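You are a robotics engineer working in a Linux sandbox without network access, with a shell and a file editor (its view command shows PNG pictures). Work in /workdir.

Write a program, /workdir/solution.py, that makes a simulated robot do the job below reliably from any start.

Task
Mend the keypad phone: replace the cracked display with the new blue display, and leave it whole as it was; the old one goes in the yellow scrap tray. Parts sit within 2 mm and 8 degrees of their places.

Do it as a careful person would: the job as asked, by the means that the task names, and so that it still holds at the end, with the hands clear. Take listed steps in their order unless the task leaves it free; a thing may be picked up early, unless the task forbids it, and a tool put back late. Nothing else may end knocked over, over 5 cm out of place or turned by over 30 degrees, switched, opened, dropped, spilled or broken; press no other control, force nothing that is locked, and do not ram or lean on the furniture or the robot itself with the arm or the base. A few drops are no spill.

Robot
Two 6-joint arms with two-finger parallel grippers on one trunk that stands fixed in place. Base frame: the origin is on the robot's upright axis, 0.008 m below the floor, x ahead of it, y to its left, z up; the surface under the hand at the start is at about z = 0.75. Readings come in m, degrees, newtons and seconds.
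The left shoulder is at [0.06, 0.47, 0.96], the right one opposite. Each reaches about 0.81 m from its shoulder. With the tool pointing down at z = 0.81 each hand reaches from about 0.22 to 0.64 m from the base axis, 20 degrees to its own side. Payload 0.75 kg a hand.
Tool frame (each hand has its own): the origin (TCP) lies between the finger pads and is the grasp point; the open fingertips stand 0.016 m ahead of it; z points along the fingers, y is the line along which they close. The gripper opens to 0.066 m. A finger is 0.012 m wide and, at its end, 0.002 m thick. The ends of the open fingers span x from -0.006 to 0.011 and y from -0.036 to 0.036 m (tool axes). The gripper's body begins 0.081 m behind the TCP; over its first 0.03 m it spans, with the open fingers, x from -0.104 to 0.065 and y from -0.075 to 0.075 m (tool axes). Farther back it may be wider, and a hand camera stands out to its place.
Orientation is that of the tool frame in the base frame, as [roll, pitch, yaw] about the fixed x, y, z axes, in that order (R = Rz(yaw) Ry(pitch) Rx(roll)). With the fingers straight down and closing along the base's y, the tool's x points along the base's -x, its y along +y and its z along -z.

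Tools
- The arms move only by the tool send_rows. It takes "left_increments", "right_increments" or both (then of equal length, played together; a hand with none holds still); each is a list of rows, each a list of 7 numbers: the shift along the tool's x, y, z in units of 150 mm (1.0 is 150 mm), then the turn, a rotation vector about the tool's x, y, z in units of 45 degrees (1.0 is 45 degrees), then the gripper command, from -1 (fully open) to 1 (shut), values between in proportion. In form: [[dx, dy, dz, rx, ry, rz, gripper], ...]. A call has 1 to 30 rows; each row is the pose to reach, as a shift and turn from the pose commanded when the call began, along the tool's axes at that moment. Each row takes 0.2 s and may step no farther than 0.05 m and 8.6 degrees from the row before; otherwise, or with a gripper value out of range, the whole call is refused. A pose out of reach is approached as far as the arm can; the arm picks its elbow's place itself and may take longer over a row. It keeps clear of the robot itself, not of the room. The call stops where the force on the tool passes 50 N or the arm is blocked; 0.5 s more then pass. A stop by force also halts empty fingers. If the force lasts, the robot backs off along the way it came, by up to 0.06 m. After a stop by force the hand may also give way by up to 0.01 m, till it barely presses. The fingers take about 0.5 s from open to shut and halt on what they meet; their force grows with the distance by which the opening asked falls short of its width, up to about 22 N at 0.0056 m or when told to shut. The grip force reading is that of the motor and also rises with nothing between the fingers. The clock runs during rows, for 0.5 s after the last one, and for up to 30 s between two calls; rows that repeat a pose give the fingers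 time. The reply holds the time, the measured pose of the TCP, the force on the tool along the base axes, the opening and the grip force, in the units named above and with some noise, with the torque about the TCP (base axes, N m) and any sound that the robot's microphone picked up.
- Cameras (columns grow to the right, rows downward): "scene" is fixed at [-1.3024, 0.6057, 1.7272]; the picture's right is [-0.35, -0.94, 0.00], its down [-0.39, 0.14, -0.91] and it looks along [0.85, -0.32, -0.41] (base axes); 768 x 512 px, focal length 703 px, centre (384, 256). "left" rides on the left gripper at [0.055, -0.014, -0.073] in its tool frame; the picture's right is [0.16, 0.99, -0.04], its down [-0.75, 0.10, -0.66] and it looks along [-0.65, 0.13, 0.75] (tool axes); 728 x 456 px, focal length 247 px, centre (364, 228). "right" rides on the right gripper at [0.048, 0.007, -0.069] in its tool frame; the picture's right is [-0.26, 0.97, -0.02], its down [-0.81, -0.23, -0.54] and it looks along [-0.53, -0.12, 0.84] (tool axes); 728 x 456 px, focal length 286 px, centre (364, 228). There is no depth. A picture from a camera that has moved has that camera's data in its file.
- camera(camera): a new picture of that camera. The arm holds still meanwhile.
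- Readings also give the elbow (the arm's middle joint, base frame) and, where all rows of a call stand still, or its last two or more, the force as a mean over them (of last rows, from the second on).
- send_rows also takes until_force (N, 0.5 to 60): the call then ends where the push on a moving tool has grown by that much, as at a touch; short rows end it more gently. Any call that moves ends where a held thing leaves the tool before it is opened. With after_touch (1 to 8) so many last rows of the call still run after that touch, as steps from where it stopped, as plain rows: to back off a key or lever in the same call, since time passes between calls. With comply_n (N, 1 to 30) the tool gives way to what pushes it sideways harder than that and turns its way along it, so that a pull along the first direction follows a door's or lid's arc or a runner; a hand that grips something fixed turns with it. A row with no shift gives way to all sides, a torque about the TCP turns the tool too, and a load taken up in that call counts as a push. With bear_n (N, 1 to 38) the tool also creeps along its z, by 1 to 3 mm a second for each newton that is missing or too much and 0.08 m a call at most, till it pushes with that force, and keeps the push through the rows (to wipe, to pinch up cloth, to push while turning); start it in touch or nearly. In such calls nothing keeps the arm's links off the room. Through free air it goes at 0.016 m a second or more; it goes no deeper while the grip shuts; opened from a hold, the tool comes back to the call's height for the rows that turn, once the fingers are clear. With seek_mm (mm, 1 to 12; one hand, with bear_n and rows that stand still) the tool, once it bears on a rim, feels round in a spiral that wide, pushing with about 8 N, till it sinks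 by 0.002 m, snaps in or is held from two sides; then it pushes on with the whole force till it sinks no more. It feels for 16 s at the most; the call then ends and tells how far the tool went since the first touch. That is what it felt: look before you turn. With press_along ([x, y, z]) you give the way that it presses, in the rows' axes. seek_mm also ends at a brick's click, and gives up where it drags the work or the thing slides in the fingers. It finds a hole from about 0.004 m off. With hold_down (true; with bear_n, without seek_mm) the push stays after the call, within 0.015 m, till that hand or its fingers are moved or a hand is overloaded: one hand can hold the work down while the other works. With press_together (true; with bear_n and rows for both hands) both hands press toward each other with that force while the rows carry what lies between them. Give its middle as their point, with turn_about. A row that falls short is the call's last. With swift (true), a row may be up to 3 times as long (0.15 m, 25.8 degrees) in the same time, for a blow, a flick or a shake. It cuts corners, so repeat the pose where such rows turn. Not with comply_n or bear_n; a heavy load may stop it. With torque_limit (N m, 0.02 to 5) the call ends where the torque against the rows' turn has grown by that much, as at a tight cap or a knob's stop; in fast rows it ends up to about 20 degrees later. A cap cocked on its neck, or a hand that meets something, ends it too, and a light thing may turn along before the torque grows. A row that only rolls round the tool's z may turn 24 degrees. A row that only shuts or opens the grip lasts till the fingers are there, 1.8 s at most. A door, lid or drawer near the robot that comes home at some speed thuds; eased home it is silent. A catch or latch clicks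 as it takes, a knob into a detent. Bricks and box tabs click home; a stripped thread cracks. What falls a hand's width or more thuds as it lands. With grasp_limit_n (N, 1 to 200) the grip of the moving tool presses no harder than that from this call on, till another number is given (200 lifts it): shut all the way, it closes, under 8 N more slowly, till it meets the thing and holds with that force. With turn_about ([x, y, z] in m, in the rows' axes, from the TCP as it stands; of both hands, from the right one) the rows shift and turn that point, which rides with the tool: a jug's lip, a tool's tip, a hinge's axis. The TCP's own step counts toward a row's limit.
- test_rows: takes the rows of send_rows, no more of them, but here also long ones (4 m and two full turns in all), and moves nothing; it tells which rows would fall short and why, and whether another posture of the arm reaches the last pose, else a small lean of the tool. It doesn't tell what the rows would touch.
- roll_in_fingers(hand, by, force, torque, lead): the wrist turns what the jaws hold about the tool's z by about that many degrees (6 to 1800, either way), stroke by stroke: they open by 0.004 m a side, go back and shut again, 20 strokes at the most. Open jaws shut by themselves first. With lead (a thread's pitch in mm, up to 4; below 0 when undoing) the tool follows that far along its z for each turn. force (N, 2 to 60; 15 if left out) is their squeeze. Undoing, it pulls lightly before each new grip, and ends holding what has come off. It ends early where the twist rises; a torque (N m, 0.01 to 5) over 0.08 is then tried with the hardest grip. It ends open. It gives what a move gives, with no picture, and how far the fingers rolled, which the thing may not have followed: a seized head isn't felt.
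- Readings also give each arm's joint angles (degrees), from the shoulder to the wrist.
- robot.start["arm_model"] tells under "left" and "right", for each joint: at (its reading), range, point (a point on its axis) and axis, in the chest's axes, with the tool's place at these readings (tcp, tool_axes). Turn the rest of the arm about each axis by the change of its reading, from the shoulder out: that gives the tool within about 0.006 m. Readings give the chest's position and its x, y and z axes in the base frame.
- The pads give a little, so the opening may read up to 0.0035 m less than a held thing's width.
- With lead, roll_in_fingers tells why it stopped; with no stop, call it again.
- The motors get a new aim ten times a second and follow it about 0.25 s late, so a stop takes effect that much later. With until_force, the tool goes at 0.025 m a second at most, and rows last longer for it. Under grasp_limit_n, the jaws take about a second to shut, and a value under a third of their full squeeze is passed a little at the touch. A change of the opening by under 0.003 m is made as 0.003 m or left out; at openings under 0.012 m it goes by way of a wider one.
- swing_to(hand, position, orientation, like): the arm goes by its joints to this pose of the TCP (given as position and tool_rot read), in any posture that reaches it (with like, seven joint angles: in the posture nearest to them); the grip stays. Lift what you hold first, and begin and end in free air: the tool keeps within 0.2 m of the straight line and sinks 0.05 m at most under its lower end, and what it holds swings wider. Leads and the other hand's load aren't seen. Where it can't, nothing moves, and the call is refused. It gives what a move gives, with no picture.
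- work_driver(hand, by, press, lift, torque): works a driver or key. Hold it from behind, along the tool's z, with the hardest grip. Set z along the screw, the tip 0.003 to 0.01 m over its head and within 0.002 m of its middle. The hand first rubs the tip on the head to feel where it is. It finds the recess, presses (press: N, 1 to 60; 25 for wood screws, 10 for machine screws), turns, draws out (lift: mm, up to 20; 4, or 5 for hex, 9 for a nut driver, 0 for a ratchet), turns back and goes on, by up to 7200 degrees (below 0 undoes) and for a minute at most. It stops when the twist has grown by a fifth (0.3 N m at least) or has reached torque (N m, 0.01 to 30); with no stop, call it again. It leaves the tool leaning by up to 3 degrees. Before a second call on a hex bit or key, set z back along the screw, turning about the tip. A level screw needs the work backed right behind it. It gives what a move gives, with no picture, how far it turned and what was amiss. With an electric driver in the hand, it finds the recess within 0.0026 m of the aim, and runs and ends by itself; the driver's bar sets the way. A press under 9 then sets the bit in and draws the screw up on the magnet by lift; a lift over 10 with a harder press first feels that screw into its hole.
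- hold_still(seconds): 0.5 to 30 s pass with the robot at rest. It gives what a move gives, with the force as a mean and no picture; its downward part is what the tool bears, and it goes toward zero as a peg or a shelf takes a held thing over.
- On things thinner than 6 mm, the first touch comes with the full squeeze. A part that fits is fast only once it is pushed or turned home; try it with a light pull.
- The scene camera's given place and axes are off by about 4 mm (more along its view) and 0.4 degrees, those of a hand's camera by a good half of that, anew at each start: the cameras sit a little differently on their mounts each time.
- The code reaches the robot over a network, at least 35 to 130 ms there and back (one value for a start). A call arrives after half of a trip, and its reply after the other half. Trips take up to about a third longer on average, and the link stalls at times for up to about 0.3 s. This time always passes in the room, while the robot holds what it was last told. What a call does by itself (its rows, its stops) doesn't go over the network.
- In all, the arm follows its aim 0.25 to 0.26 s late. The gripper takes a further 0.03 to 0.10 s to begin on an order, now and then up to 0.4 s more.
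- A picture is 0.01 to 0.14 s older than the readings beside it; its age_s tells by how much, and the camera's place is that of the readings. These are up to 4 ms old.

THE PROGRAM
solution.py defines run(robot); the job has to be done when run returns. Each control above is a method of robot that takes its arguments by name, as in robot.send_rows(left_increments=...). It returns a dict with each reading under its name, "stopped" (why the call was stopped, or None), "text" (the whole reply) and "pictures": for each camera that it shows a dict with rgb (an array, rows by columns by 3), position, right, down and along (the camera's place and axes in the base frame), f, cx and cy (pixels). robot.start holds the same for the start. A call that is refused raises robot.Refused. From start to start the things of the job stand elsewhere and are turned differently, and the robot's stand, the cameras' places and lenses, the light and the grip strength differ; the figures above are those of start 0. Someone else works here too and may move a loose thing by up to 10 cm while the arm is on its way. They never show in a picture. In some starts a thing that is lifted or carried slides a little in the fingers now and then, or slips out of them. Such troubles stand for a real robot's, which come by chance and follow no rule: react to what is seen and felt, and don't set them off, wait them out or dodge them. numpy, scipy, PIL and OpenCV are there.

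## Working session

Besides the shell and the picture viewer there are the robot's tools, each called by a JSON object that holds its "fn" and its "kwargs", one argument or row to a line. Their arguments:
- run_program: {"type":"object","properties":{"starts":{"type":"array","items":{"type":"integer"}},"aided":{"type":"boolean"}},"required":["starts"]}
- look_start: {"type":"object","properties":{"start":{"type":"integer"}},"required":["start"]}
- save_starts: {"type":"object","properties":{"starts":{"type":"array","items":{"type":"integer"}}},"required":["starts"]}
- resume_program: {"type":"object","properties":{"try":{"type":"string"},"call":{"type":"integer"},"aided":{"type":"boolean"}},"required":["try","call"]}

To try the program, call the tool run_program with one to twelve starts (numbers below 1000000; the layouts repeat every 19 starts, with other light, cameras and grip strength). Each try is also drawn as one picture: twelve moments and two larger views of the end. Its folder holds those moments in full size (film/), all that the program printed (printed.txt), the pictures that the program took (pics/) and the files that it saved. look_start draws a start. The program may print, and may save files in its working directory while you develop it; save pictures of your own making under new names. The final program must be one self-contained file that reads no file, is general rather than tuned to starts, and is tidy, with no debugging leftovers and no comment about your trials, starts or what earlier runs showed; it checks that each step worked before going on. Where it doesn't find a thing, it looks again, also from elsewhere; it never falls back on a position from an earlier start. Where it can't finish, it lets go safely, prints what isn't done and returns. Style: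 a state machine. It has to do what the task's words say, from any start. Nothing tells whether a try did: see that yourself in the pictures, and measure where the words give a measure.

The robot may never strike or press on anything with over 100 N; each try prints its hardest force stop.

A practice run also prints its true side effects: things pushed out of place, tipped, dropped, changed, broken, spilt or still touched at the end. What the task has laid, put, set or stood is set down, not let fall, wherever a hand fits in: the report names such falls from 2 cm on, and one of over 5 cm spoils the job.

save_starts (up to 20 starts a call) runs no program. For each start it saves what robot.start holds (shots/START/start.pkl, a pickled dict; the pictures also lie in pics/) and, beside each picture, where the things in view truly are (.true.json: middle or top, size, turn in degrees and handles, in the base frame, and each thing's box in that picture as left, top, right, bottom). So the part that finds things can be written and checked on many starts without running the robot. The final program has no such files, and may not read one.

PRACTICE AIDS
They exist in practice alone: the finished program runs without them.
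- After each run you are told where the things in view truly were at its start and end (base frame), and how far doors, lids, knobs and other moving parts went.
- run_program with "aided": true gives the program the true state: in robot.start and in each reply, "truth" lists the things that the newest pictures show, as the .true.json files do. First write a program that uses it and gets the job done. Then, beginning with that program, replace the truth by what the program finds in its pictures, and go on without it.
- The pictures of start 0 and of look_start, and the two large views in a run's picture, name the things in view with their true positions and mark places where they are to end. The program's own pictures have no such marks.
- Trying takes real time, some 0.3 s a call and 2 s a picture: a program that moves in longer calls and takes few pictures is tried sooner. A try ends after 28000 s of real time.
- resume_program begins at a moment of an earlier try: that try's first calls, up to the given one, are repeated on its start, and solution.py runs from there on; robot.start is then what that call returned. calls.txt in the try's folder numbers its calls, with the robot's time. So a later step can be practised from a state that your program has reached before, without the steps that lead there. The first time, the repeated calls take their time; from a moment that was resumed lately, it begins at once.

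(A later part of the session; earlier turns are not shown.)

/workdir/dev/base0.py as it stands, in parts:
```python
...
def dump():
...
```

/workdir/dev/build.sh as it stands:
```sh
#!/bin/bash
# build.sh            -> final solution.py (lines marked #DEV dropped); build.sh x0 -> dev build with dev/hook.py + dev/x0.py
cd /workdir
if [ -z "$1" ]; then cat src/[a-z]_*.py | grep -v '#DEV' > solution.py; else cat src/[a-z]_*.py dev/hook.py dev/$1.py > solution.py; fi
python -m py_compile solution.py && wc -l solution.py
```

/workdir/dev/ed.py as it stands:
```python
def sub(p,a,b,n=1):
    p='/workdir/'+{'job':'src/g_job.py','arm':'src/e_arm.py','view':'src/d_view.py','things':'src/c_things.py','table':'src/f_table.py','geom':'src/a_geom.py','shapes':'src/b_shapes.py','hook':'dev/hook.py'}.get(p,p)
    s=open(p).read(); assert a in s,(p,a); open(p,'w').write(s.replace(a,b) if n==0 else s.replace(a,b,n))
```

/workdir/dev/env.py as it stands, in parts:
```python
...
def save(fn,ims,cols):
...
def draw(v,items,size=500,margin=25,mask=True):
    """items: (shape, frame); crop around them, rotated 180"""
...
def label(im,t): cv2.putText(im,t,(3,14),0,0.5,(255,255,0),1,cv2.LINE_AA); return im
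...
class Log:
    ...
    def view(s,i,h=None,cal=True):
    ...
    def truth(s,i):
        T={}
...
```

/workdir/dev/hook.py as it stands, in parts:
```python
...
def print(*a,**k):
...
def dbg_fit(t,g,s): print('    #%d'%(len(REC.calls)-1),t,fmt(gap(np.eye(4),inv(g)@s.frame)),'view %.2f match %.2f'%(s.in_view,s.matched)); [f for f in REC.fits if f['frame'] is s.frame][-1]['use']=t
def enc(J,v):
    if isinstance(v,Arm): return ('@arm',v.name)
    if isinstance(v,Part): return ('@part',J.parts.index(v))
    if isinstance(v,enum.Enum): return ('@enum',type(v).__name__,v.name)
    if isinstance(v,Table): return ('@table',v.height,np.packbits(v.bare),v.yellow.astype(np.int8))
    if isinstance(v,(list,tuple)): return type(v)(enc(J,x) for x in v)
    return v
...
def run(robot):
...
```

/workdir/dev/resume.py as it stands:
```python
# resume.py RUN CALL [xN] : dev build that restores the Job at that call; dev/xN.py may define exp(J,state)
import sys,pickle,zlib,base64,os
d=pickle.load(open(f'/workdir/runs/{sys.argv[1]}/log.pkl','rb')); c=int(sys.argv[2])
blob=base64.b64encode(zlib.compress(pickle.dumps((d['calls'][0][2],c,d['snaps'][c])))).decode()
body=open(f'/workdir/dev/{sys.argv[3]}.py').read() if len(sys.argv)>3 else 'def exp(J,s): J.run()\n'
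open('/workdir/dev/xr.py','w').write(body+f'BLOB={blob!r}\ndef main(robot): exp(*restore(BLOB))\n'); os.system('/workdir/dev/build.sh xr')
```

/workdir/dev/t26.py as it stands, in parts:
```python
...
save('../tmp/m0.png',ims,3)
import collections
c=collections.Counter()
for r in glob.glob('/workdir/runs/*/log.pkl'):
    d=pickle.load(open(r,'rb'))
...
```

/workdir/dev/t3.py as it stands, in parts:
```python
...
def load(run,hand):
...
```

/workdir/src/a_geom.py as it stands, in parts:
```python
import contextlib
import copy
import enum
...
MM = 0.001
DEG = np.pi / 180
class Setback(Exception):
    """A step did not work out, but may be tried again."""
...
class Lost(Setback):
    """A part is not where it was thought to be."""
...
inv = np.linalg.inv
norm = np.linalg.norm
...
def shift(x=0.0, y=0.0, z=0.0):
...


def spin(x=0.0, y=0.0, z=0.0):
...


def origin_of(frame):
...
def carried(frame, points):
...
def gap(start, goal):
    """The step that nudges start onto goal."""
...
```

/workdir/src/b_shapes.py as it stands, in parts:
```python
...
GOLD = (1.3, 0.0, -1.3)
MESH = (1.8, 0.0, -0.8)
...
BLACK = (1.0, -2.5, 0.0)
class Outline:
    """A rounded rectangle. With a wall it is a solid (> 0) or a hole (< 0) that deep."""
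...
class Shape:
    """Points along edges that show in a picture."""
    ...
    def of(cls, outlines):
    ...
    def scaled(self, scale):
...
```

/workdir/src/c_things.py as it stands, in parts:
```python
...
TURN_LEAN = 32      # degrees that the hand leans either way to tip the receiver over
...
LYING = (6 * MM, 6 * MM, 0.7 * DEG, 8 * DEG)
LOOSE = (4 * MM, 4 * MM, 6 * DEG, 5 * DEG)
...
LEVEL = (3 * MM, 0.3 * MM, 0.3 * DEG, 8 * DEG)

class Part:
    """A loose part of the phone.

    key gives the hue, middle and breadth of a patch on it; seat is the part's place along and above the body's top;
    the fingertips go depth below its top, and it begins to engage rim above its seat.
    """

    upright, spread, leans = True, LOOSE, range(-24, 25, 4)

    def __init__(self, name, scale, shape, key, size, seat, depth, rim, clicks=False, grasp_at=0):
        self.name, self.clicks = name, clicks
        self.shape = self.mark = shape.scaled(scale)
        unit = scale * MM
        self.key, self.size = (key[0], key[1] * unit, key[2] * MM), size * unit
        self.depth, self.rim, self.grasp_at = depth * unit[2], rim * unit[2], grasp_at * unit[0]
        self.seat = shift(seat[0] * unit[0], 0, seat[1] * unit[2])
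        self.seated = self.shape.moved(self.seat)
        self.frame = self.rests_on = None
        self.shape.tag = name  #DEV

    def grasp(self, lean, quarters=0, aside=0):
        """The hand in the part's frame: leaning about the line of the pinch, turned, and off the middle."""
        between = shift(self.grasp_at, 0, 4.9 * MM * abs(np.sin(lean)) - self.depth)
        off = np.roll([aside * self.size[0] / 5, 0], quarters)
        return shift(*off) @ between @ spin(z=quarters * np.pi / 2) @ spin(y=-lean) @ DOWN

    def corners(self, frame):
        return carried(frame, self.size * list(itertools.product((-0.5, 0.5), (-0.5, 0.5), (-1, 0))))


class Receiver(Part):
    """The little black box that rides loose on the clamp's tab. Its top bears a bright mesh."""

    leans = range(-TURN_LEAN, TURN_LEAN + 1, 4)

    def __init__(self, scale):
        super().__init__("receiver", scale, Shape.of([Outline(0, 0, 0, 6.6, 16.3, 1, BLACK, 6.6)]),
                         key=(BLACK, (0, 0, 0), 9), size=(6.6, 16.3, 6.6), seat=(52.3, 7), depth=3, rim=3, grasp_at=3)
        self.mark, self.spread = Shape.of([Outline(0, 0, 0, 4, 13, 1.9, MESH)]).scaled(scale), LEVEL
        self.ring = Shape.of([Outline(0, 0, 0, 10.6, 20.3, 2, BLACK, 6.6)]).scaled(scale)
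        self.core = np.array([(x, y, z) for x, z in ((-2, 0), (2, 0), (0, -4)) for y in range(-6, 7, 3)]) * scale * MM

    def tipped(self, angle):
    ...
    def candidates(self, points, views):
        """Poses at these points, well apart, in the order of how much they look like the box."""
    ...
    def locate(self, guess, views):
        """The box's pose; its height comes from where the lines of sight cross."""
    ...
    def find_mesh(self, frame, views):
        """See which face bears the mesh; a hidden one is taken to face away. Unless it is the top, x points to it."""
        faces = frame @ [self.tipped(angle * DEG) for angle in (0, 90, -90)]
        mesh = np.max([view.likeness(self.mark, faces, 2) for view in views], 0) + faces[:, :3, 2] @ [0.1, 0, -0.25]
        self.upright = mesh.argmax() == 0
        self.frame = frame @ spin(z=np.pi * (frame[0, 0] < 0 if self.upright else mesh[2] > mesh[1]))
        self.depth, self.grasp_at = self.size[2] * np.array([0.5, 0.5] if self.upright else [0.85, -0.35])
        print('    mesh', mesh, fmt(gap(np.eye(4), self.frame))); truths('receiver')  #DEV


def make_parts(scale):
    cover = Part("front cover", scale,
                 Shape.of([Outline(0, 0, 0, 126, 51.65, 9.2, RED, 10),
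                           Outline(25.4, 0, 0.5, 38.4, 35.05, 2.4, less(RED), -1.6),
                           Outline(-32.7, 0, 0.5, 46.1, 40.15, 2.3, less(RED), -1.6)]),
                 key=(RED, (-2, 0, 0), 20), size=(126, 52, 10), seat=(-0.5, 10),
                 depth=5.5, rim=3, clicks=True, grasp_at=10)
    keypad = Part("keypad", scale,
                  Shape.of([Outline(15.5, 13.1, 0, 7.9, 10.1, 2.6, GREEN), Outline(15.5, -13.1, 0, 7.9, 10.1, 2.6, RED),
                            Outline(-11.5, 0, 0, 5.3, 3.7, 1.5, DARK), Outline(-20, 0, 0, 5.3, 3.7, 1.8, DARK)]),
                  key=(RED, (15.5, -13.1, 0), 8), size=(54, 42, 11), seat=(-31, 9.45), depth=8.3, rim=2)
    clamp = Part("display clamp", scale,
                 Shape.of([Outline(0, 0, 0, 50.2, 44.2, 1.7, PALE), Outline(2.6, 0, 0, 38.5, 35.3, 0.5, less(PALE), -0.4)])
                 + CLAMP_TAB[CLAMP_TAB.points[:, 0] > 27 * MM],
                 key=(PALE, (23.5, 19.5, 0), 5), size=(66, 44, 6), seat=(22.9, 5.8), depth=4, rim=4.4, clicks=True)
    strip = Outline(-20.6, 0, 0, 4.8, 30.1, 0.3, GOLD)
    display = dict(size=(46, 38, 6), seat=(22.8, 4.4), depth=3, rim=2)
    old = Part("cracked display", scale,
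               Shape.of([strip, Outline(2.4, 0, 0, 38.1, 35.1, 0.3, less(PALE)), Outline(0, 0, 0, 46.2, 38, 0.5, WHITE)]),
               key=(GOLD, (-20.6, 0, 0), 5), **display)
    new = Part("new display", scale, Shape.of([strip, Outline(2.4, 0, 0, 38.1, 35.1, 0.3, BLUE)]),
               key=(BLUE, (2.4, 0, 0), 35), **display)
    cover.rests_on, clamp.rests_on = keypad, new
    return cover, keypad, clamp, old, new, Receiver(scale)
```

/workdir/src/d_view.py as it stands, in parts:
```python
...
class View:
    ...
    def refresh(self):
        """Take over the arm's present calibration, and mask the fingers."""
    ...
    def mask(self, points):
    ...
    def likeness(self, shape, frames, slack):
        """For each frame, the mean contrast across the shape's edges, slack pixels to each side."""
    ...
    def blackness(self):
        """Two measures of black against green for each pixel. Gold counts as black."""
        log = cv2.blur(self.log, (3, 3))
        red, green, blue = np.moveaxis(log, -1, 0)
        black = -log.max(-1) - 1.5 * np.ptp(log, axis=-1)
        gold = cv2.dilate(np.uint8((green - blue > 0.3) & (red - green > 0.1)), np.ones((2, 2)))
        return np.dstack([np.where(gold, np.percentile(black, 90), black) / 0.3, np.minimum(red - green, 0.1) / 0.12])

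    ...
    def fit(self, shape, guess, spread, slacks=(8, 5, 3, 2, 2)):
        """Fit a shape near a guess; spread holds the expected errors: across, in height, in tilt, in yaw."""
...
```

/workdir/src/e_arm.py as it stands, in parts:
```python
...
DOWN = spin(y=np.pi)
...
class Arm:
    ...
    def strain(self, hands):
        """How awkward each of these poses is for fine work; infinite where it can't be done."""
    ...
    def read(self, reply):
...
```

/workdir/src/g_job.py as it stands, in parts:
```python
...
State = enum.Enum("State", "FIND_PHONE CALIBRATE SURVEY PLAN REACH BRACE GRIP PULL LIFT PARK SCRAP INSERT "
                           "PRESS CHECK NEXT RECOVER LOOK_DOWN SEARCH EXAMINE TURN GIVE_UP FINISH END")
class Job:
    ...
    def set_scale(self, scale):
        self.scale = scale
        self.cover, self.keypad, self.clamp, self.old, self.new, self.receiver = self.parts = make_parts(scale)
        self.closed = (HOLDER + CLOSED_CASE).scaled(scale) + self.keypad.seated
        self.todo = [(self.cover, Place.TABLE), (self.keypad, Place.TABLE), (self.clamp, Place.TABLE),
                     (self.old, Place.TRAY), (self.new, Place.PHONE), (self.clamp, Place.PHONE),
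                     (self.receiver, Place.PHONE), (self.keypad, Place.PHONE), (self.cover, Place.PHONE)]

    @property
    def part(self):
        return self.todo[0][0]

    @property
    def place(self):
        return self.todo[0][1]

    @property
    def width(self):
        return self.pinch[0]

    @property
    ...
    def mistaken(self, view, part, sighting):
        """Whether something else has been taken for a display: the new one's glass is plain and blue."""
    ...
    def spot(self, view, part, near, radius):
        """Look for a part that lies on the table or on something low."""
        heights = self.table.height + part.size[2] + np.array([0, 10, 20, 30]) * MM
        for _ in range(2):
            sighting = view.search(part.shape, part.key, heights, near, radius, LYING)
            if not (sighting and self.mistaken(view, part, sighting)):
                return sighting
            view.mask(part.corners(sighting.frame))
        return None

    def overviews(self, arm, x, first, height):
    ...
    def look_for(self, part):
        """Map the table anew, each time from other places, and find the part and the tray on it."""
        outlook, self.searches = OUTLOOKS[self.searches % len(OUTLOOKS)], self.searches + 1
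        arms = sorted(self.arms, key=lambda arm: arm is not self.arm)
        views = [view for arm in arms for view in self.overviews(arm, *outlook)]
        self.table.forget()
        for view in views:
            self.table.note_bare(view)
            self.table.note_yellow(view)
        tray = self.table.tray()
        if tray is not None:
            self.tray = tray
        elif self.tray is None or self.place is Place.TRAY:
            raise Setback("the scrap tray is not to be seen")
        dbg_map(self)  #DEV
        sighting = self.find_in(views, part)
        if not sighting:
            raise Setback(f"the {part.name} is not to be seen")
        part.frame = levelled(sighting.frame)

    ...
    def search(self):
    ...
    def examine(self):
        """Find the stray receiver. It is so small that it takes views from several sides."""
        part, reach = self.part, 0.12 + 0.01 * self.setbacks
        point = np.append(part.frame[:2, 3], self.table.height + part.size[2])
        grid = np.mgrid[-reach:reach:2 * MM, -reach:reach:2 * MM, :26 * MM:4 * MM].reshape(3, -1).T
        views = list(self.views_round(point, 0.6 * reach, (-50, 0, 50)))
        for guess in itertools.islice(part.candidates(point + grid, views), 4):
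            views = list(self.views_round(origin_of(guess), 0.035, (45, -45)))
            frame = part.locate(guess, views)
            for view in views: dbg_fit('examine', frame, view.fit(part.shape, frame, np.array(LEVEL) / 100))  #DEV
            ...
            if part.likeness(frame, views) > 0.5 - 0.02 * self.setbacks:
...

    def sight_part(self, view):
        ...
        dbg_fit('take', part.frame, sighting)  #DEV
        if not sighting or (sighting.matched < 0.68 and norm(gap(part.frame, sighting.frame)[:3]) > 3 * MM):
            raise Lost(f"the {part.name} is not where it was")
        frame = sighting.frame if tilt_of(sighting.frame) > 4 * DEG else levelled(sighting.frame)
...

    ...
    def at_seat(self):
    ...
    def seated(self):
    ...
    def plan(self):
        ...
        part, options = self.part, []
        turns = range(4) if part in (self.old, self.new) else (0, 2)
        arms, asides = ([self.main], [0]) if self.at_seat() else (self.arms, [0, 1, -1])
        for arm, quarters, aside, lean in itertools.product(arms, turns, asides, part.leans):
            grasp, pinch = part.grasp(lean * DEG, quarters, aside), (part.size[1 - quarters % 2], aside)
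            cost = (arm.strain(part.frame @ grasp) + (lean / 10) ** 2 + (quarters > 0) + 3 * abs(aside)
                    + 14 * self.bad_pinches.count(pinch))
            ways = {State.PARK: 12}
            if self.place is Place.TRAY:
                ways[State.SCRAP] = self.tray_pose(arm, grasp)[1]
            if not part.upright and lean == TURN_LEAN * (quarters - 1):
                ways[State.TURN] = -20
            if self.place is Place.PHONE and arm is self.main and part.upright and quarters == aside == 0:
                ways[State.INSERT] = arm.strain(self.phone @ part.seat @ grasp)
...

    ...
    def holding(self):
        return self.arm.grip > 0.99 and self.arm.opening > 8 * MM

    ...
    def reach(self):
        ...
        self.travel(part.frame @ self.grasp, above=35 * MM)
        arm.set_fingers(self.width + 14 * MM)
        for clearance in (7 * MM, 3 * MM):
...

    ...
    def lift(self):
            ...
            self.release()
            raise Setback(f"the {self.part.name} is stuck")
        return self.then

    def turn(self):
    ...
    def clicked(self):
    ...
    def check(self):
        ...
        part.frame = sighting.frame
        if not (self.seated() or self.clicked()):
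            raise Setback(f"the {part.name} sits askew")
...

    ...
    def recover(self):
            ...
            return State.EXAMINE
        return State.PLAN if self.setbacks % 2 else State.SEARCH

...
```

```bash
cd /workdir/dev && cat > /tmp/e1.py <<'EOF'
exec(open('ed.py').read())
sub('geom','import contextlib\n','import collections\nimport contextlib\n')
sub('things','''

class Part:
''','''
# A way to take a part: the width between the fingers, how far off the usual place, and how they are turned.
Pinch = collections.namedtuple("Pinch", "width x y yaw cost")


class Part:
''')
sub('things','''    the fingertips go depth below its top, and it begins to engage rim above its seat.
''','''    the fingertips go depth below its top, and it begins to engage rim above its seat. A part with a window has a
    rail of the given width on either side of it.
''')
sub('things','clicks=False, grasp_at=0):','clicks=False, grasp_at=0, rail=0):')
sub('things','''        self.frame = self.rests_on = None
''','''        self.frame = self.rests_on = None
        (length, width, _), rail = self.size, rail * unit[1]
        self.pinches = [Pinch(width, side * length / 5, 0, 0, 6 * abs(side)) for side in (0, 1, -1)]
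        if rail:
            self.pinches += [Pinch(rail, length / 18, side * (width - rail) / 2, 0, 4) for side in (1, -1)]
        elif length > width:
            self.pinches += [Pinch(length, 0, side * width / 4, np.pi / 2, 1 + 5 * abs(side)) for side in (0, 1, -1)]
''')
sub('things','''    def grasp(self, lean, quarters=0, aside=0):
        """The hand in the part's frame: leaning about the line of the pinch, turned, and off the middle."""
        between = shift(self.grasp_at, 0, 4.9 * MM * abs(np.sin(lean)) - self.depth)
        off = np.roll([aside * self.size[0] / 5, 0], quarters)
        return shift(*off) @ between @ spin(z=quarters * np.pi / 2) @ spin(y=-lean) @ DOWN
''','''    def grasp(self, lean, pinch=None, backward=False):
        """The hand in the part's frame, leaning about the line of the pinch."""
        pinch = pinch or self.pinches[0]
        between = shift(self.grasp_at + pinch.x, pinch.y, 4.9 * MM * abs(np.sin(lean)) - self.depth)
        return between @ spin(z=pinch.yaw + backward * np.pi) @ spin(y=-lean) @ DOWN
''')
sub('things','depth=5.5, rim=3, clicks=True, grasp_at=10)','depth=5.5, rim=3, clicks=True, grasp_at=10, rail=8.3)')
sub('things','size=(66, 44, 6), seat=(22.9, 5.8), depth=4, rim=4.4, clicks=True)','size=(66, 44, 6), seat=(22.9, 5.8),\n                 depth=4, rim=4.4, clicks=True, rail=4.4)')
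sub('job','''    @property
    def width(self):
        return self.pinch[0]

''','')
sub('job','self.width','self.pinch.width',0)
sub('job','''        turns = range(4) if part in (self.old, self.new) else (0, 2)
        arms, asides = ([self.main], [0]) if self.at_seat() else (self.arms, [0, 1, -1])
        for arm, quarters, aside, lean in itertools.product(arms, turns, asides, part.leans):
            grasp, pinch = part.grasp(lean * DEG, quarters, aside), (part.size[1 - quarters % 2], aside)
            cost = (arm.strain(part.frame @ grasp) + (lean / 10) ** 2 + (quarters > 0) + 3 * abs(aside)
                    + 14 * self.bad_pinches.count(pinch))
''','''        arms, pinches = [self.main] if self.at_seat() else self.arms, part.pinches
        if self.at_seat() or not self.bad_pinches:
            pinches = pinches[::3] if part in (self.old, self.new) else pinches[:1]
        for arm, pinch, backward, lean in itertools.product(arms, pinches, (False, True), part.leans):
            grasp = part.grasp(lean * DEG, pinch, backward)
            cost = (arm.strain(part.frame @ grasp) + (lean / 10) ** 2 + max(pinch.cost, backward)
                    + 14 * self.bad_pinches.count(pinch))
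''')
sub('job','lean == TURN_LEAN * (quarters - 1):','lean == (TURN_LEAN if backward else -TURN_LEAN):')
sub('job','part.upright and quarters == aside == 0:','part.upright and not (pinch.cost or backward):')
sub('job','self.arm.opening > 8 * MM','self.arm.opening > self.pinch.width / 5')
sub('job','''        return State.PLAN if self.setbacks % 2 else State.SEARCH''','''        return State.PLAN if self.setbacks % 2 or self.pinch in self.bad_pinches else State.SEARCH''')
sub('job','''        """Look for a part that lies on the table or on something low."""
        heights = self.table.height + part.size[2] + np.array([0, 10, 20, 30]) * MM
        for _ in range(2):
            sighting = view.search(part.shape, part.key, heights, near, radius, LYING)
            if not (sighting and self.mistaken(view, part, sighting)):
                return sighting
            view.mask(part.corners(sighting.frame))
        return None
''','''        """Look for a part that lies on the table or on something low. After a doubtful find, look beside it."""
        heights, found = self.table.height + part.size[2] + np.array([0, 10, 20, 30]) * MM, []
        for _ in range(3):
            sighting = view.search(part.shape, part.key, heights, near, radius, LYING)
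            if sighting and not self.mistaken(view, part, sighting):
                found.append(sighting)
            if sighting is None or sighting.matched < 0.45 or (found and found[-1].matched > 0.75):
                break
            view.mask(part.corners(sighting.frame))
        view.refresh()
        return max(found, key=lambda sighting: sighting.matched, default=None)
''')
EOF
python /tmp/e1.py; grep -n "def restore" -A22 hook.py; grep -n "def snap" -A14 hook.py; grep -n -m3 -A14 "dropped" ../runs/042_start137/dev.txt | grep -v settle | cut -c1-150;  grep -n -m3 -A14 "dropped" ../runs/042_start136/dev.txt | grep -v settle| cut -c1-150
```

```text
41:def restore(blob):
42-    import zlib,base64
43-    start,call,S=pickle.loads(zlib.decompress(base64.b64decode(blob))); REC.start=start; REC.calls=[('start',{},start)]+[('skipped',{},{})]*call
44-    J=Job(REC); J.set_scale(S['job']['scale']); arms={a.name:a for a in J.arms}; parts=J.parts
45-    def dec(v):
46-        if isinstance(v,tuple) and v and isinstance(v[0],str):
47-            if v[0]=='@arm': return arms[v[1]]
48-            if v[0]=='@part': return parts[v[1]]
49-            if v[0]=='@enum': return globals()[v[1]][v[2]]
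50-            if v[0]=='@table': t=Table(v[1]); t.bare=np.unpackbits(v[2])[:t.bare.size].reshape(t.bare.shape)>0; t.yellow=v[3]*1.0; return t
51-        return type(v)(dec(x) for x in v) if isinstance(v,(list,tuple)) else v
52-    vars(J).update({k:dec(v) for k,v in S['job'].items()})
53-    for p,d in zip(parts,S['parts']): vars(p).update(d)
54-    for n,d in S['arms'].items(): vars(arms[n]).update(d)
55-    for a in J.arms: a.sounds=J.sounds
56-    J.resumed=State[S['state']]
57-    return J,State[S['state']]
58-def dbg_state(J,s):
59-    print('#%d'%(len(REC.calls)-1),s.name,J.todo[0][0].name if J.todo else ''); REC.extra.setdefault('snaps',{}).setdefault(len(REC.calls)-1,snapshot(J,s))
60-    if STOP and STOP(J,s): raise KeyboardInterrupt
61-STOP=None
62-def dbg_map(J):
63-    REC.extra.setdefault('maps',[]).append((J.table.bare.copy(),J.table.yellow.astype(np.int8)))
38:def snapshot(J,s):
39-    return dict(state=s.name,job={k:enc(J,v) for k,v in vars(J).items() if k not in('robot','closed')},parts=[{k:v for k,v in vars(p).items() if k in('frame','tries')} for p in J.parts],
40-        arms={a.name:{k:copy.deepcopy(v) for k,v in vars(a).items() if k!='robot'} for a in J.arms})
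41-def restore(blob):
42-    import zlib,base64
43-    start,call,S=pickle.loads(zlib.decompress(base64.b64decode(blob))); REC.start=start; REC.calls=[('start',{},start)]+[('skipped',{},{})]*call
44-    J=Job(REC); J.set_scale(S['job']['scale']); arms={a.name:a for a in J.arms}; parts=J.parts
45-    def dec(v):
46-        if isinstance(v,tuple) and v and isinstance(v[0],str):
47-            if v[0]=='@arm': return arms[v[1]]
48-            if v[0]=='@part': return parts[v[1]]
49-            if v[0]=='@enum': return globals()[v[1]][v[2]]
50-            if v[0]=='@table': t=Table(v[1]); t.bare=np.unpackbits(v[2])[:t.bare.size].reshape(t.bare.shape)>0; t.yellow=v[3]*1.0; return t
51-        return type(v)(dec(x) for x in v) if isinstance(v,(list,tuple)) else v
52-    vars(J).update({k:dec(v) for k,v in S['job'].items()})
205:Setback: dropped
206-#467 RECOVER display clamp
207-#469 LOOK_DOWN display clamp
208-    #474 down [11.7 -22.4 -77.7 | 0.3 0.3 -0.4] view 1.00 match 0.99
209-#474 PLAN display clamp
210-    left cost 12.0 yaw 0 lean 0 State.PARK
211-#474 REACH display clamp
212-    #479 take [-0.1 0.1 -0.6 | -0.3 0.1 -0.0] view 1.00 match 0.97
215-    #486 take [0.3 -0.2 -0.1 | 0.1 -0.2 -0.1] view 1.00 match 0.99
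219-        . 496 creep 0.0 5.6 [0.5 -1.8 7.6 | -0.2 -0.2 -0.1] [0.  0.2 5.9]
219:Setback: dropped
220-#485 RECOVER display clamp
221-#487 LOOK_DOWN display clamp
222-    #492 down [-6.2 21.0 -62.8 | 0.3 -0.7 -1.2] view 1.00 match 0.92
223-#492 PLAN display clamp
224-    right cost 12.2 yaw 0 lean 0 State.PARK
225-#492 REACH display clamp
226-    #497 take [0.3 0.4 -0.1 | 0.1 -0.1 0.0] view 1.00 match 0.93
230-    #506 take [-0.1 -0.4 -1.1 | 0.1 -0.5 0.0] view 1.00 match 0.95
```

```bash
cd /workdir/dev && grep -n "def enc" -A8 hook.py && cat > /tmp/e1.py <<'EOF'
exec(open('ed.py').read())
sub('hook','def enc(J,v):\n','def enc(J,v):\n    if isinstance(v,Pinch): return ("@pinch",)+tuple(v)\n')
sub('hook',"            if v[0]=='@arm'","            if v[0]=='@pinch': return Pinch(*v[1:])\n            if v[0]=='@arm'")
sub('hook',"if k in('frame','tries')","if k in('frame','seat','upright','depth','grasp_at')")
sub('job','''            raise Setback(f"the {self.part.name} is stuck")
''','''            raise Setback(f"the {self.part.name} is stuck")
        self.bad_pinches = []
''')
sub('job','if abs(arm.opening - self.pinch.width) > 4 * MM:','if abs(arm.opening - self.pinch.width) > 4 * MM or not self.holding():')
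EOF
python /tmp/e1.py; cat > xs.py <<'EOF'
def exp(J,s):
    global STOP
    STOP=lambda J,s: s in (State.NEXT,State.INSERT)
    J.run()
EOF
cd .. && python dev/resume.py 042_start137 474 xs
```

```text
31:def enc(J,v):
32-    if isinstance(v,Arm): return ('@arm',v.name)
33-    if isinstance(v,Part): return ('@part',J.parts.index(v))
34-    if isinstance(v,enum.Enum): return ('@enum',type(v).__name__,v.name)
35-    if isinstance(v,Table): return ('@table',v.height,np.packbits(v.bare),v.yellow.astype(np.int8))
36-    if isinstance(v,(list,tuple)): return type(v)(enc(J,x) for x in v)
37-    return v
38-def snapshot(J,s):
39-    return dict(state=s.name,job={k:enc(J,v) for k,v in vars(J).items() if k not in('robot','closed')},parts=[{k:v for k,v in vars(p).items() if k in('frame','tries')} for p in J.parts],
1709 solution.py
```

{"fn": "resume_program", "kwargs": {
  "try": "042_start137",
  "call": 474,
  "aided": true
}}

```text
start 137: the program ran to its end; ended at 386 s after 101 calls; force stops 0; side effects: the hand isn't clear of kp clamp; picture: runs/043_start137/film.png
truly, at the start (base frame, m): new blue display middle [0.508, 0.267, 0.766], turned -78.0 degrees; white keypad middle [0.441, 0.093, 0.773], turned -87.0 degrees; keypad phone body middle [0.471, 0.094, 0.765], turned -87.0 degrees; steel display clamp middle [0.495, 0.095, 0.773], turned -87.0 degrees; red front cover middle [0.471, 0.094, 0.774], turned -87.0 degrees; cracked display middle [0.493, 0.095, 0.771], turned -87.0 degrees; scrap top [0.439, -0.102, 0.755], turned -63.0 degrees; spare part board middle [0.51, 0.268, 0.757], turned -60.0 degrees; yellow screen adapter middle [0.454, 0.479, 0.768], turned -88.0 degrees; brass thumb nut middle [0.374, 0.477, 0.766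], turned -88.0 degrees; yellow scrap tray middle [0.439, -0.102, 0.762], turned -63.0 degrees; blue processor board middle [0.538, 0.482, 0.766], turned -88.0 degrees; fixture parts board middle [0.453, 0.516, 0.757], turned -88.0 degrees; red power adapter middle [0.452, 0.551, 0.768], turned -88.0 degrees; brass thumb nut middle [0.371, 0.548, 0.766], turned -88.0 degrees; leaflet middle [0.7, 0.171, 0.877], turned -85.0 degrees
truly, at the end (base frame, m): white keypad middle [0.346, 0.121, 0.755], turned -91.0 degrees; keypad phone body middle [0.471, 0.094, 0.765], turned -87.0 degrees; steel display clamp middle [0.387, 0.267, 0.753], turned -91.0 degrees; red front cover middle [0.398, 0.195, 0.755], turned -91.0 degrees; cracked display middle [0.493, 0.095, 0.771], turned -87.0 degrees; scrap top [0.439, -0.102, 0.755], turned -63.0 degrees; spare part board middle [0.51, 0.268, 0.757], turned -60.0 degrees; brass thumb nut middle [0.374, 0.477, 0.766], turned -88.0 degrees; yellow screen adapter middle [0.454, 0.479, 0.768], turned -88.0 degrees; fixture parts board middle [0.453, 0.516, 0.757], turned -88.0 degrees; blue processor board middle [0.538, 0.482, 0.766], turned -88.0 degrees; brass thumb nut middle [0.371, 0.548, 0.766], turned -88.0 degrees; red power adapter middle [0.452, 0.551, 0.768], turned -88.0 degrees; green radio board middle [0.536, 0.554, 0.766], turned -88.0 degrees; leaflet middle [0.7, 0.171, 0.877], turned -85.0 degrees; yellow scrap tray middle [0.439, -0.102, 0.762], turned -63.0 degrees
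Setback: the fingers don't get down beside the display clamp
calls 576 pictures 5 real s 47
```

```bash
cd /workdir && ls runs | tail -1; grep -v " settle \| creep " runs/043*/dev.txt | cut -c1-130 | head -60
```

```text
043_start137
#474 PLAN display clamp
    left cost 12.0 yaw 0 lean 0 State.PARK
#474 REACH display clamp
    #479 take [-0.1 -0.2 -0.6 | -0.3 0.0 -0.0] view 1.00 match 0.97
    #486 take [0.1 -0.0 -0.1 | 0.1 -0.2 -0.1] view 1.00 match 0.99
Setback: the fingers don't get down beside the display clamp
#504 RECOVER display clamp
#506 PLAN display clamp
    left cost 16.0 yaw 0 lean 0 State.PARK
#506 REACH display clamp
    #513 take [0.1 0.2 0.2 | 0.1 0.1 0.1] view 0.72 match 1.00
    #518 take [-0.2 -0.0 0.0 | -0.3 -0.1 -0.1] view 0.65 match 1.00
#540 GRIP display clamp
    width 3.4 for 4.2 [-0.3 1.0 0.0 | -0.1 0.0 0.2]
#542 LIFT display clamp
#546 PARK display clamp
    spot [384.   272.   756.35] yaw 0 cost 1.6 margin 16
    #551 held [0.4 0.4 0.5 | 4.6 -1.7 0.8] view 0.51 match 0.79
    touch [0.8 1.1 2.4 | 0.2 -0.1 0.4] [-0.1  0.2  5.3]
#575 NEXT display clamp
calls 576 pictures 5 real s 47
```

```bash
cd /workdir && cat > dev/t60.py <<'EOF'
# bench of all views that show the stray receiver from close, with its true place
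exec(open('/workdir/dev/env.py').read())
out=[]
for run in ['041_start%d'%s for s in range(134,142)]+['042_start135','042_start141','042_start140']:
    L=Log(run); S=L.d['snaps']; j=S[max(S)]['job']
    b=[t for c in L.calls for t in (c[2].get('truth') or []) if t['name']=='keypad phone body'][-1]
    if run[:3]=='041': groups=[(L.cams[-7:-4],L.cams[-4:-2])]
    else:
        groups=[]
        for k in sorted(S):
            if S[k]['state']=='EXAMINE' or (S[k]['state']=='LOOK_DOWN' and S[k]['job']['todo'][0][0]==('@part',5)):
                nxt=min([q for q in S if q>k]+[10**6]); cs=[c for c in L.cams if k<c<=nxt]
                if len(cs)>=5: groups.append((cs[:3],cs[3:]))
    for far,near in groups:
        T=L.truth(near[-1]); t=T['gold mesh receiver']
        c=carried(j['phone']@inv(shift(*b['centre'][:2],b['foot_top_z'][1])@spin(z=(b['yaw']+90)*DEG)),np.array([t['centre'][:2]+t['foot_top_z'][1:]]))[0]
        pairs=[near[i:i+2] for i in range(0,len(near)-1,2)]
        pair=min(pairs,key=lambda p:norm(origin_of(L.view(p[0]).hand)-c))
        k=max(q for q in S if q<far[0]); last=S[k]['parts'][5]['frame']
        print(run,far,pair,c/MM,'yaw',t['yaw']+90,'tilt',t['tilt'],'size',t.get('size'),'above %.1f'%((c[2]-j['table'][1])/MM),'dist %.0f'%(norm(origin_of(L.view(pair[0]).hand)-c)/MM),j['scale'])
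        out.append(dict(run=run,far=far,pair=pair,c=c,t=t,scale=j['scale'],table=j['table'][1],last=last))
pickle.dump(out,open('/workdir/tmp/rec.pkl','wb'))
EOF
python dev/t60.py
```

```text
041_start134 [476, 481, 486] [489, 492] [426.685 238.387 751.194] yaw 1.0 tilt 0 size [0.016, 0.007, 0.005] above 6.1 dist 43 [0.989 0.989 0.89 ]
041_start135 [505, 510, 515] [518, 521] [ 407.765 -100.518  682.798] yaw 36.0 tilt 90 size [0.015, 0.006, 0.005] above 6.3 dist 39 [0.902 0.902 0.853]
041_start136 [472, 477, 482] [485, 488] [ 515.304 -155.935  689.962] yaw 37.0 tilt 180 size [0.015, 0.006, 0.005] above 4.8 dist 40 [0.894 0.894 0.779]
041_start137 [500, 505, 510] [513, 516] [442.447 253.264 763.868] yaw -81.0 tilt 146 size [0.015, 0.007, 0.006] above 13.6 dist 38 [0.953 0.953 0.911]
041_start138 [538, 543, 548] [551, 554] [ 367.879 -113.776  782.98 ] yaw -1.0 tilt 0 size [0.016, 0.007, 0.006] above 26.1 dist 38 [0.983 0.983 0.982]
041_start139 [491, 496, 501] [504, 507] [323.741 256.722 665.542] yaw 194.0 tilt 90 size [0.014, 0.006, 0.005] above 6.2 dist 46 [0.881 0.881 0.847]
041_start140 [469, 474, 479] [482, 485] [428.282 -82.162 720.697] yaw 227.0 tilt 180 size [0.014, 0.006, 0.005] above 19.9 dist 41 [0.878 0.878 0.786]
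041_start141 [516, 521, 526] [529, 532] [307.265 -37.229 720.074] yaw -76.0 tilt 180 size [0.016, 0.007, 0.006] above 5.2 dist 41 [0.977 0.977 0.986]
042_start135 [1002, 1005, 1008] [1029, 1032] [357.373 -72.12  681.713] yaw 249.0 tilt 0 size [0.015, 0.006, 0.005] above 5.3 dist 38 [0.902 0.902 0.851]
042_start135 [1035, 1038, 1041] [1044, 1047] [357.373 -72.12  681.713] yaw 249.0 tilt 0 size [0.015, 0.006, 0.005] above 5.3 dist 38 [0.902 0.902 0.851]
042_start135 [1068, 1071, 1074] [1077, 1080] [357.373 -72.12  681.713] yaw 249.0 tilt 0 size [0.015, 0.006, 0.005] above 5.3 dist 39 [0.902 0.902 0.851]
042_start135 [1101, 1104, 1107] [1128, 1131] [357.373 -72.12  681.713] yaw 249.0 tilt 0 size [0.015, 0.006, 0.005] above 5.3 dist 38 [0.902 0.902 0.851]
042_start135 [1134, 1137, 1140] [1143, 1146] [357.373 -72.12  681.713] yaw 249.0 tilt 0 size [0.015, 0.006, 0.005] above 5.3 dist 39 [0.902 0.902 0.851]
042_start141 [980, 983, 986] [989, 992] [261.704 -21.087 721.844] yaw 246.0 tilt 90 size [0.016, 0.007, 0.006] above 6.1 dist 35 [0.976 0.976 0.984]
042_start141 [1019, 1022, 1025] [1028, 1031] [261.704 -21.087 721.844] yaw 246.0 tilt 90 size [0.016, 0.007, 0.006] above 6.1 dist 34 [0.976 0.976 0.984]
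042_start141 [1248, 1251, 1254] [1263, 1266] [450.453 -61.755 744.844] yaw 177.0 tilt 90 size [0.016, 0.007, 0.006] above 29.1 dist 23 [0.976 0.976 0.984]
042_start141 [1281, 1284, 1287] [1296, 1299] [450.453 -61.755 744.844] yaw 177.0 tilt 90 size [0.016, 0.007, 0.006] above 29.1 dist 24 [0.976 0.976 0.984]
042_start141 [1314, 1317, 1320] [1329, 1332] [450.453 -61.755 744.844] yaw 177.0 tilt 90 size [0.016, 0.007, 0.006] above 29.1 dist 23 [0.976 0.976 0.984]
042_start141 [1347, 1350, 1353] [1356, 1359] [450.453 -61.755 744.844] yaw 177.0 tilt 90 size [0.016, 0.007, 0.006] above 29.1 dist 35 [0.976 0.976 0.984]
042_start141 [1369, 1372, 1375] [1384, 1387] [450.453 -61.755 744.844] yaw 177.0 tilt 90 size [0.016, 0.007, 0.006] above 29.1 dist 23 [0.976 0.976 0.984]
042_start141 [1402, 1405, 1408] [1423, 1426] [450.453 -61.755 744.844] yaw 177.0 tilt 90 size [0.016, 0.007, 0.006] above 29.1 dist 23 [0.976 0.976 0.984]<string>:34: DeprecationWarning: Pickle, copy, and deepcopy support will be removed from itertools in Python 3.14.
```

```bash
cd /workdir && cat > dev/t61.py <<'EOF'
exec(open('/workdir/dev/env.py').read())
import io,contextlib
truths=lambda *a:None; ims=[[],[]]
B=pickle.load(open('/workdir/tmp/rec.pkl','rb')); B=B[:9]+[B[13]]
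for e in B:
    L=Log(e['run']); p=Receiver(e['scale']); views=[L.view(i) for i in e['pair']]; t=e['t']
    point=np.append(e['last'][:2,3],e['table']+p.size[2]); reach=0.12; far=[L.view(i) for i in e['far']]
    with contextlib.redirect_stdout(io.StringIO()):
        C=list(itertools.islice(p.candidates(point+np.mgrid[-reach:reach:2 * MM, -reach:reach:2 * MM, :26 * MM:4 * MM].reshape(3, -1).T,far),6))
    r=int(np.argmin([norm(origin_of(c)-e['c']) for c in C])); f=p.locate(C[r],views)
    print(e['run'],'tilt',t['tilt'],'rank',r,np.round([p.likeness(c,far) for c in C[:4]],2),'close %.2f'%p.likeness(f,views),'err',np.round((origin_of(f)-e['c'])/MM,1),'match',np.round([v.fit(p.shape,f,LEVEL).matched for v in views],2),end=' ')
    p.find_mesh(f,views)
    for k,v in enumerate(views): ims[k].append(label(draw(v,[(p.shape[::2],f)],size=190,margin=12,mask=False),e['run'][-3:]+' t%d'%t['tilt']))
save('/workdir/tmp/m0.png',ims[0][:5]+ims[1][:5]+ims[0][5:]+ims[1][5:],5)
EOF
python -W ignore dev/t61.py | cut -c1-170
```

```text
041_start134 tilt 0 rank 0 [0.62 0.5  0.48 0.47] close 0.66 err [ 0.1 -0.7  1.4] match [0.5 0.8]     mesh [ 0.75   0.537 -0.054] 426.77 237.70 752.56   0.00   0.00   0.70
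041_start135 tilt 90 rank 1 [0.78 0.68 0.56 0.47] close 0.90 err [ 1.6 -0.2  0.2] match [0.5  0.95]     mesh [0.06  0.304 0.019] 409.40 -100.75 683.02   0.00   0.00  35.9
041_start136 tilt 180 rank 1 [0.64 0.6  0.54 0.46] close 0.90 err [0.4 1.4 1.8] match [0.85 0.85]     mesh [-0.246  0.263  0.023] 515.72 -154.49 691.76   0.00   0.00  36.
041_start137 tilt 146 rank 0 [0.49 0.4  0.35 0.33] close 0.54 err [-0.2  0.3 -4.2] match [0.45 0.6 ]     mesh [-0.262  0.362  0.061] 442.20 253.56 759.70   0.00   0.00 10
041_start138 tilt 0 rank 4 [0.38 0.34 0.29 0.28] close 0.35 err [31.2 -7.5  6.6] match [0.7 0.8]     mesh [-0.265  0.539  0.026] 399.07 -121.26 789.54   0.00   0.00  -1.2
041_start139 tilt 90 rank 5 [0.52 0.46 0.46 0.42] close 0.38 err [2.3 0.2 1.8] match [0.6  0.55]     mesh [-0.012  0.162 -0.25 ] 326.08 256.94 667.35   0.00   0.00  14.00
041_start140 tilt 180 rank 1 [0.49 0.44 0.39 0.33] close 0.73 err [-0.1 -0.5  1.2] match [0.85 1.  ]     mesh [-0.17   0.25   0.027] 428.19 -82.63 721.92   0.00   0.00  4
041_start141 tilt 180 rank 0 [0.74 0.44 0.36 0.32] close 0.72 err [0.4 0.  1.9] match [0.85 0.85]     mesh [-0.076  0.011  0.119] 307.71 -37.23 722.00   0.00   0.00 -75.6
042_start135 tilt 0 rank 3 [0.33 0.32 0.32 0.29] close 0.47 err [ 0.1 -0.5  0. ] match [0.95 0.9 ]     mesh [0.75  0.281 0.244] 357.48 -72.59 681.75   0.00   0.00  69.87
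042_start141 tilt 90 rank 0 [0.7  0.44 0.41 0.39] close 0.81 err [-0.2 -0.1  1. ] match [0.65 0.7 ]     mesh [0.207 0.589 0.048] 261.48 -21.16 722.83   0.00   0.00  61.68
```

View /workdir/tmp/m0.png

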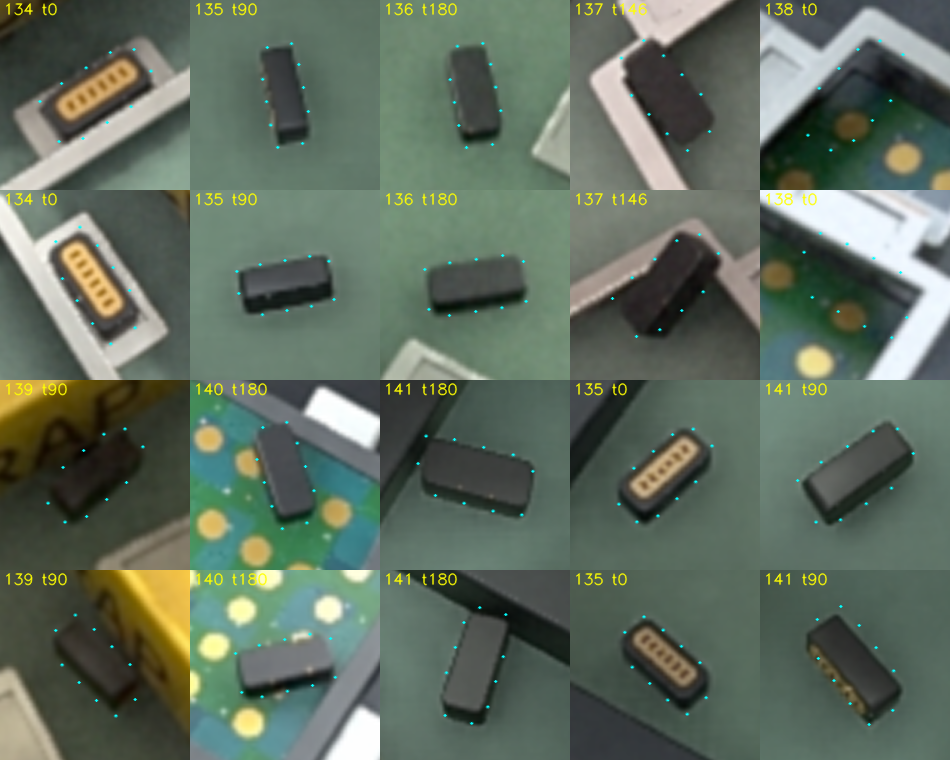

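```bash
cd /workdir/dev && cat > /tmp/e1.py <<'EOF'
exec(open('ed.py').read())
sub('things','Outline(0, 0, 0, 6.6, 16.3, 1, BLACK, 6.6)','Outline(0, 0, 0, 6.3, 16.1, 1.2, BLACK, 6)')
sub('things','''        self.mark, self.spread = Shape.of([Outline(0, 0, 0, 4, 13, 1.9, MESH)]).scaled(scale), LEVEL
''','''        self.mark, self.gold = (Shape.of([Outline(0, 0, 0, 4, 13, 1.9, hue)]).scaled(scale) for hue in (MESH, GOLD))
''')
sub('things','    leans = range(-TURN_LEAN, TURN_LEAN + 1, 4)','    spread, least_match, leans = LEVEL, 0.4, range(-TURN_LEAN, TURN_LEAN + 1, 4)')
sub('things','    upright, spread, leans = True, LOOSE, range(-24, 25, 4)','    upright = True\n    spread, least_match, leans = LOOSE, 0.55, range(-24, 25, 4)')
sub('things','''        faces = frame @ [self.tipped(angle * DEG) for angle in (0, 90, -90)]
        mesh = np.max([view.likeness(self.mark, faces, 2) for view in views], 0) + faces[:, :3, 2] @ [0.1, 0, -0.25]
        self.upright = mesh.argmax() == 0
        self.frame = frame @ spin(z=np.pi * (frame[0, 0] < 0 if self.upright else mesh[2] > mesh[1]))
''','''        sides = frame @ [self.tipped(angle * DEG) for angle in (90, -90)]
        mesh = np.max([view.likeness(self.gold, sides, 2) for view in views], axis=0) + 0.04 * sides[:, 0, 2]
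        self.upright = min(view.likeness(self.mark, frame, 2) for view in views) > 0.6
        self.frame = frame @ spin(z=np.pi * (frame[0, 0] < 0 if self.upright else mesh.argmax()))
''')
sub('things',"print('    mesh', mesh,","print('    mesh', np.round([view.likeness(self.mark, frame, 2) for view in views], 2), mesh,")
sub('view','(green - blue > 0.3) & (red - green > 0.1)','(green - blue > GB) & (red - green > RG)')
EOF
python /tmp/e1.py; cd ..; for g in "GB=0.3;RG=0.1" "GB=0.15;RG=0.06"; do echo $g; sed "2i $g" dev/t61.py > /tmp/t.py; python -W ignore /tmp/t.py | cut -c10-150; done; cat dev/t53.py
```

```text
GB=0.3;RG=0.1
134 tilt 0 rank 0 [0.62 0.5  0.48 0.47] close 0.59 err [-0.  -0.7  1.1] match [0.6  0.65]     mesh [1. 1.] [0.25  0.071] 426.67 237.68 752.27
135 tilt 90 rank 1 [0.78 0.68 0.56 0.47] close 0.95 err [ 1.7 -0.2 -0. ] match [0.75 1.  ]     mesh [-0.19  0.33] [ 0.051 -0.031] 409.47 -100
136 tilt 180 rank 1 [0.64 0.6  0.54 0.46] close 0.92 err [0.4 1.4 1.7] match [1. 1.]     mesh [-0.16  0.04] [ 0.038 -0.041] 515.71 -154.48 69
137 tilt 146 rank 0 [0.49 0.4  0.35 0.33] close 0.56 err [-0.3  0.2 -3.9] match [0.55 0.65]     mesh [-0.04 -0.02] [0.018 0.007] 442.15 253.4
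138 tilt 0 rank 4 [0.38 0.34 0.29 0.28] close 0.35 err [31.1 -6.8  6.5] match [0.85 0.65]     mesh [-0.04 -0.1 ] [0.038 0.144] 398.95 -120.55
139 tilt 90 rank 5 [0.52 0.46 0.46 0.42] close 0.40 err [2.2 0.2 1.5] match [0.6  0.65]     mesh [0.19 0.27] [0.112 0.017] 325.91 256.90 667.
140 tilt 180 rank 1 [0.49 0.44 0.39 0.33] close 0.74 err [-0.1 -0.5  1.1] match [0.95 1.  ]     mesh [0.09 0.07] [0.166 0.051] 428.19 -82.62 
141 tilt 180 rank 0 [0.74 0.44 0.36 0.32] close 0.72 err [0.7 0.1 1.5] match [0.85 0.85]     mesh [0.04 0.2 ] [0.001 0.018] 307.93 -37.18 721
135 tilt 0 rank 3 [0.33 0.32 0.32 0.29] close 0.40 err [ 0.1 -0.4 -0.1] match [1. 1.]     mesh [1. 1.] [0.048 0.02 ] 357.45 -72.57 681.66   0
141 tilt 90 rank 0 [0.7  0.44 0.41 0.39] close 0.95 err [-0.4  0.1  0.3] match [1.   0.45]     mesh [ 0.5  -0.14] [ 0.582 -0.019] 261.29 -20.
GB=0.15;RG=0.06
134 tilt 0 rank 0 [0.89 0.47 0.44 0.43] close 0.88 err [-0.  -0.7  1.1] match [0.6  0.65]     mesh [1. 1.] [0.249 0.074] 426.68 237.69 752.29
135 tilt 90 rank 2 [0.83 0.68 0.68 0.66] close 0.95 err [ 1.7 -0.2 -0. ] match [0.75 1.  ]     mesh [-0.19  0.33] [ 0.051 -0.031] 409.47 -100
136 tilt 180 rank 1 [0.77 0.6  0.45 0.43] close 0.92 err [0.4 1.4 1.7] match [1. 1.]     mesh [-0.16  0.04] [ 0.038 -0.041] 515.71 -154.48 69
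137 tilt 146 rank 1 [0.67 0.49 0.42 0.4 ] close 0.56 err [-0.3  0.2 -3.9] match [0.55 0.65]     mesh [-0.04 -0.02] [0.018 0.007] 442.15 253.4
138 tilt 0 rank 4 [0.38 0.34 0.29 0.28] close 0.35 err [31.1 -6.8  6.5] match [0.85 0.65]     mesh [-0.04 -0.1 ] [0.038 0.144] 398.95 -120.55
139 tilt 90 rank 0 [0.54 0.52 0.43 0.4 ] close 0.34 err [-13.7  -4.1  -0.4] match [0.55 0.25]     mesh [0.05 0.03] [ 0.034 -0.036] 310.03 252
140 tilt 180 rank 3 [0.48 0.46 0.46 0.44] close 0.72 err [-0.1 -0.5  1.1] match [0.95 1.  ]     mesh [0.09 0.07] [0.166 0.051] 428.19 -82.62 
141 tilt 180 rank 0 [0.74 0.44 0.35 0.3 ] close 0.72 err [0.7 0.1 1.5] match [0.85 0.85]     mesh [0.04 0.2 ] [0.001 0.018] 307.93 -37.18 721
135 tilt 0 rank 0 [0.79 0.33 0.32 0.32] close 0.97 err [ 0.1 -0.4 -0.1] match [1. 1.]     mesh [1. 1.] [0.048 0.02 ] 357.45 -72.57 681.65   0
141 tilt 90 rank 0 [0.7  0.44 0.43 0.41] close 0.95 err [-0.4  0.1  0.3] match [1.   0.45]     mesh [ 0.5  -0.14] [ 0.582 -0.019] 261.29 -20.
exec(open('/workdir/dev/env.py').read())
R=[];I=[]
for r in sorted(glob.glob('/workdir/runs/040*/log.pkl')+glob.glob('/workdir/runs/03[579]*/log.pkl')):
    L=Log(r.split('/')[-2]); S=L.d['snaps']; sc=S[max(S)]['job']['scale']; p=Receiver(sc)
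    for f in L.fits:
        j=S[max([k for k in S if k<f['call']] or [min(S)])]['job']
        if f.get('use')=='check' and j['todo'][0][0][1]==2:
            v,_=L.fitview(f); g=f['guess']@inv(make_parts(sc)[2].seat)@p.seat; row=[]
            for sl in ((8,5,3,2,2),(5,4,3,2,2),(4,3,2,2)):
                s=v.fit(p.mark,g,LEVEL,sl); row+=[s.matched,norm(gap(g,s.frame)[:3])/MM]
            R.append(row); I.append(label(draw(v,[(p.mark,g),(p.mark,v.fit(p.mark,g,LEVEL).frame)],300,15),r[14:26]))
R=np.array(R); print(len(R)); print(np.sort(R[:,::2],0)[:6].T); print(np.sort(R[:,1::2],0)[-6:].T)
save('/workdir/tmp/m0.png',[I[i] for i in np.argsort(R[:,0])[:4]],4)
```

```bash
cd /workdir/dev && cat > /tmp/e1.py <<'EOF'
exec(open('ed.py').read())
sub('view','(green - blue > GB) & (red - green > RG)','(green - blue > 0.15) & (red - green > 0.07)')
sub('things','for view in views) > 0.6','for view in views) > 0.7')
sub('job','part.candidates(point + grid, views), 4)','part.candidates(point + grid, views), 5)')
sub('job','''        if not sighting or (sighting.matched < 0.68 and norm(gap(part.frame, sighting.frame)[:3]) > 3 * MM):
''','''        needed = part.least_match if norm(gap(part.frame, sighting.frame)[:3]) < 3 * MM else 0.68
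        if sighting.in_view < 0.4 or sighting.matched < needed:
''')
sub('job','''        if not sighting:
            raise Lost(f"the {part.name} is not in its seat")''','''        if not sighting or (part is self.receiver and sighting.matched < 0.62):
            raise Lost(f"the {part.name} is not in its seat")''')
sub('job','if not (self.seated() or self.clicked()):','if not (self.seated() or (part.clicks and self.clicked())):')
EOF
python /tmp/e1.py; cd ..; python -W ignore dev/t53.py
```

```text
33
[[0.667 0.722 0.778 0.944 1.    1.   ]
 [0.667 0.667 0.722 0.944 1.    1.   ]
 [0.667 0.667 0.722 0.944 1.    1.   ]]
[[1.157 1.222 1.501 1.6   2.006 3.085]
 [1.156 1.222 1.501 1.557 2.003 3.076]
 [1.157 1.222 1.501 1.532 2.006 3.089]]
```

```bash
cd /workdir/dev && cat > /tmp/e1.py <<'EOF'
exec(open('ed.py').read())
sub('job','sighting.matched < 0.62)','sighting.matched < 0.6)')
sub('job','if not (self.seated() or (part.clicks and self.clicked())):','if not (self.seated() or self.clicked()):')
EOF
python /tmp/e1.py; cd ..
dev/build.sh x10
```

```text
1731 solution.py
```

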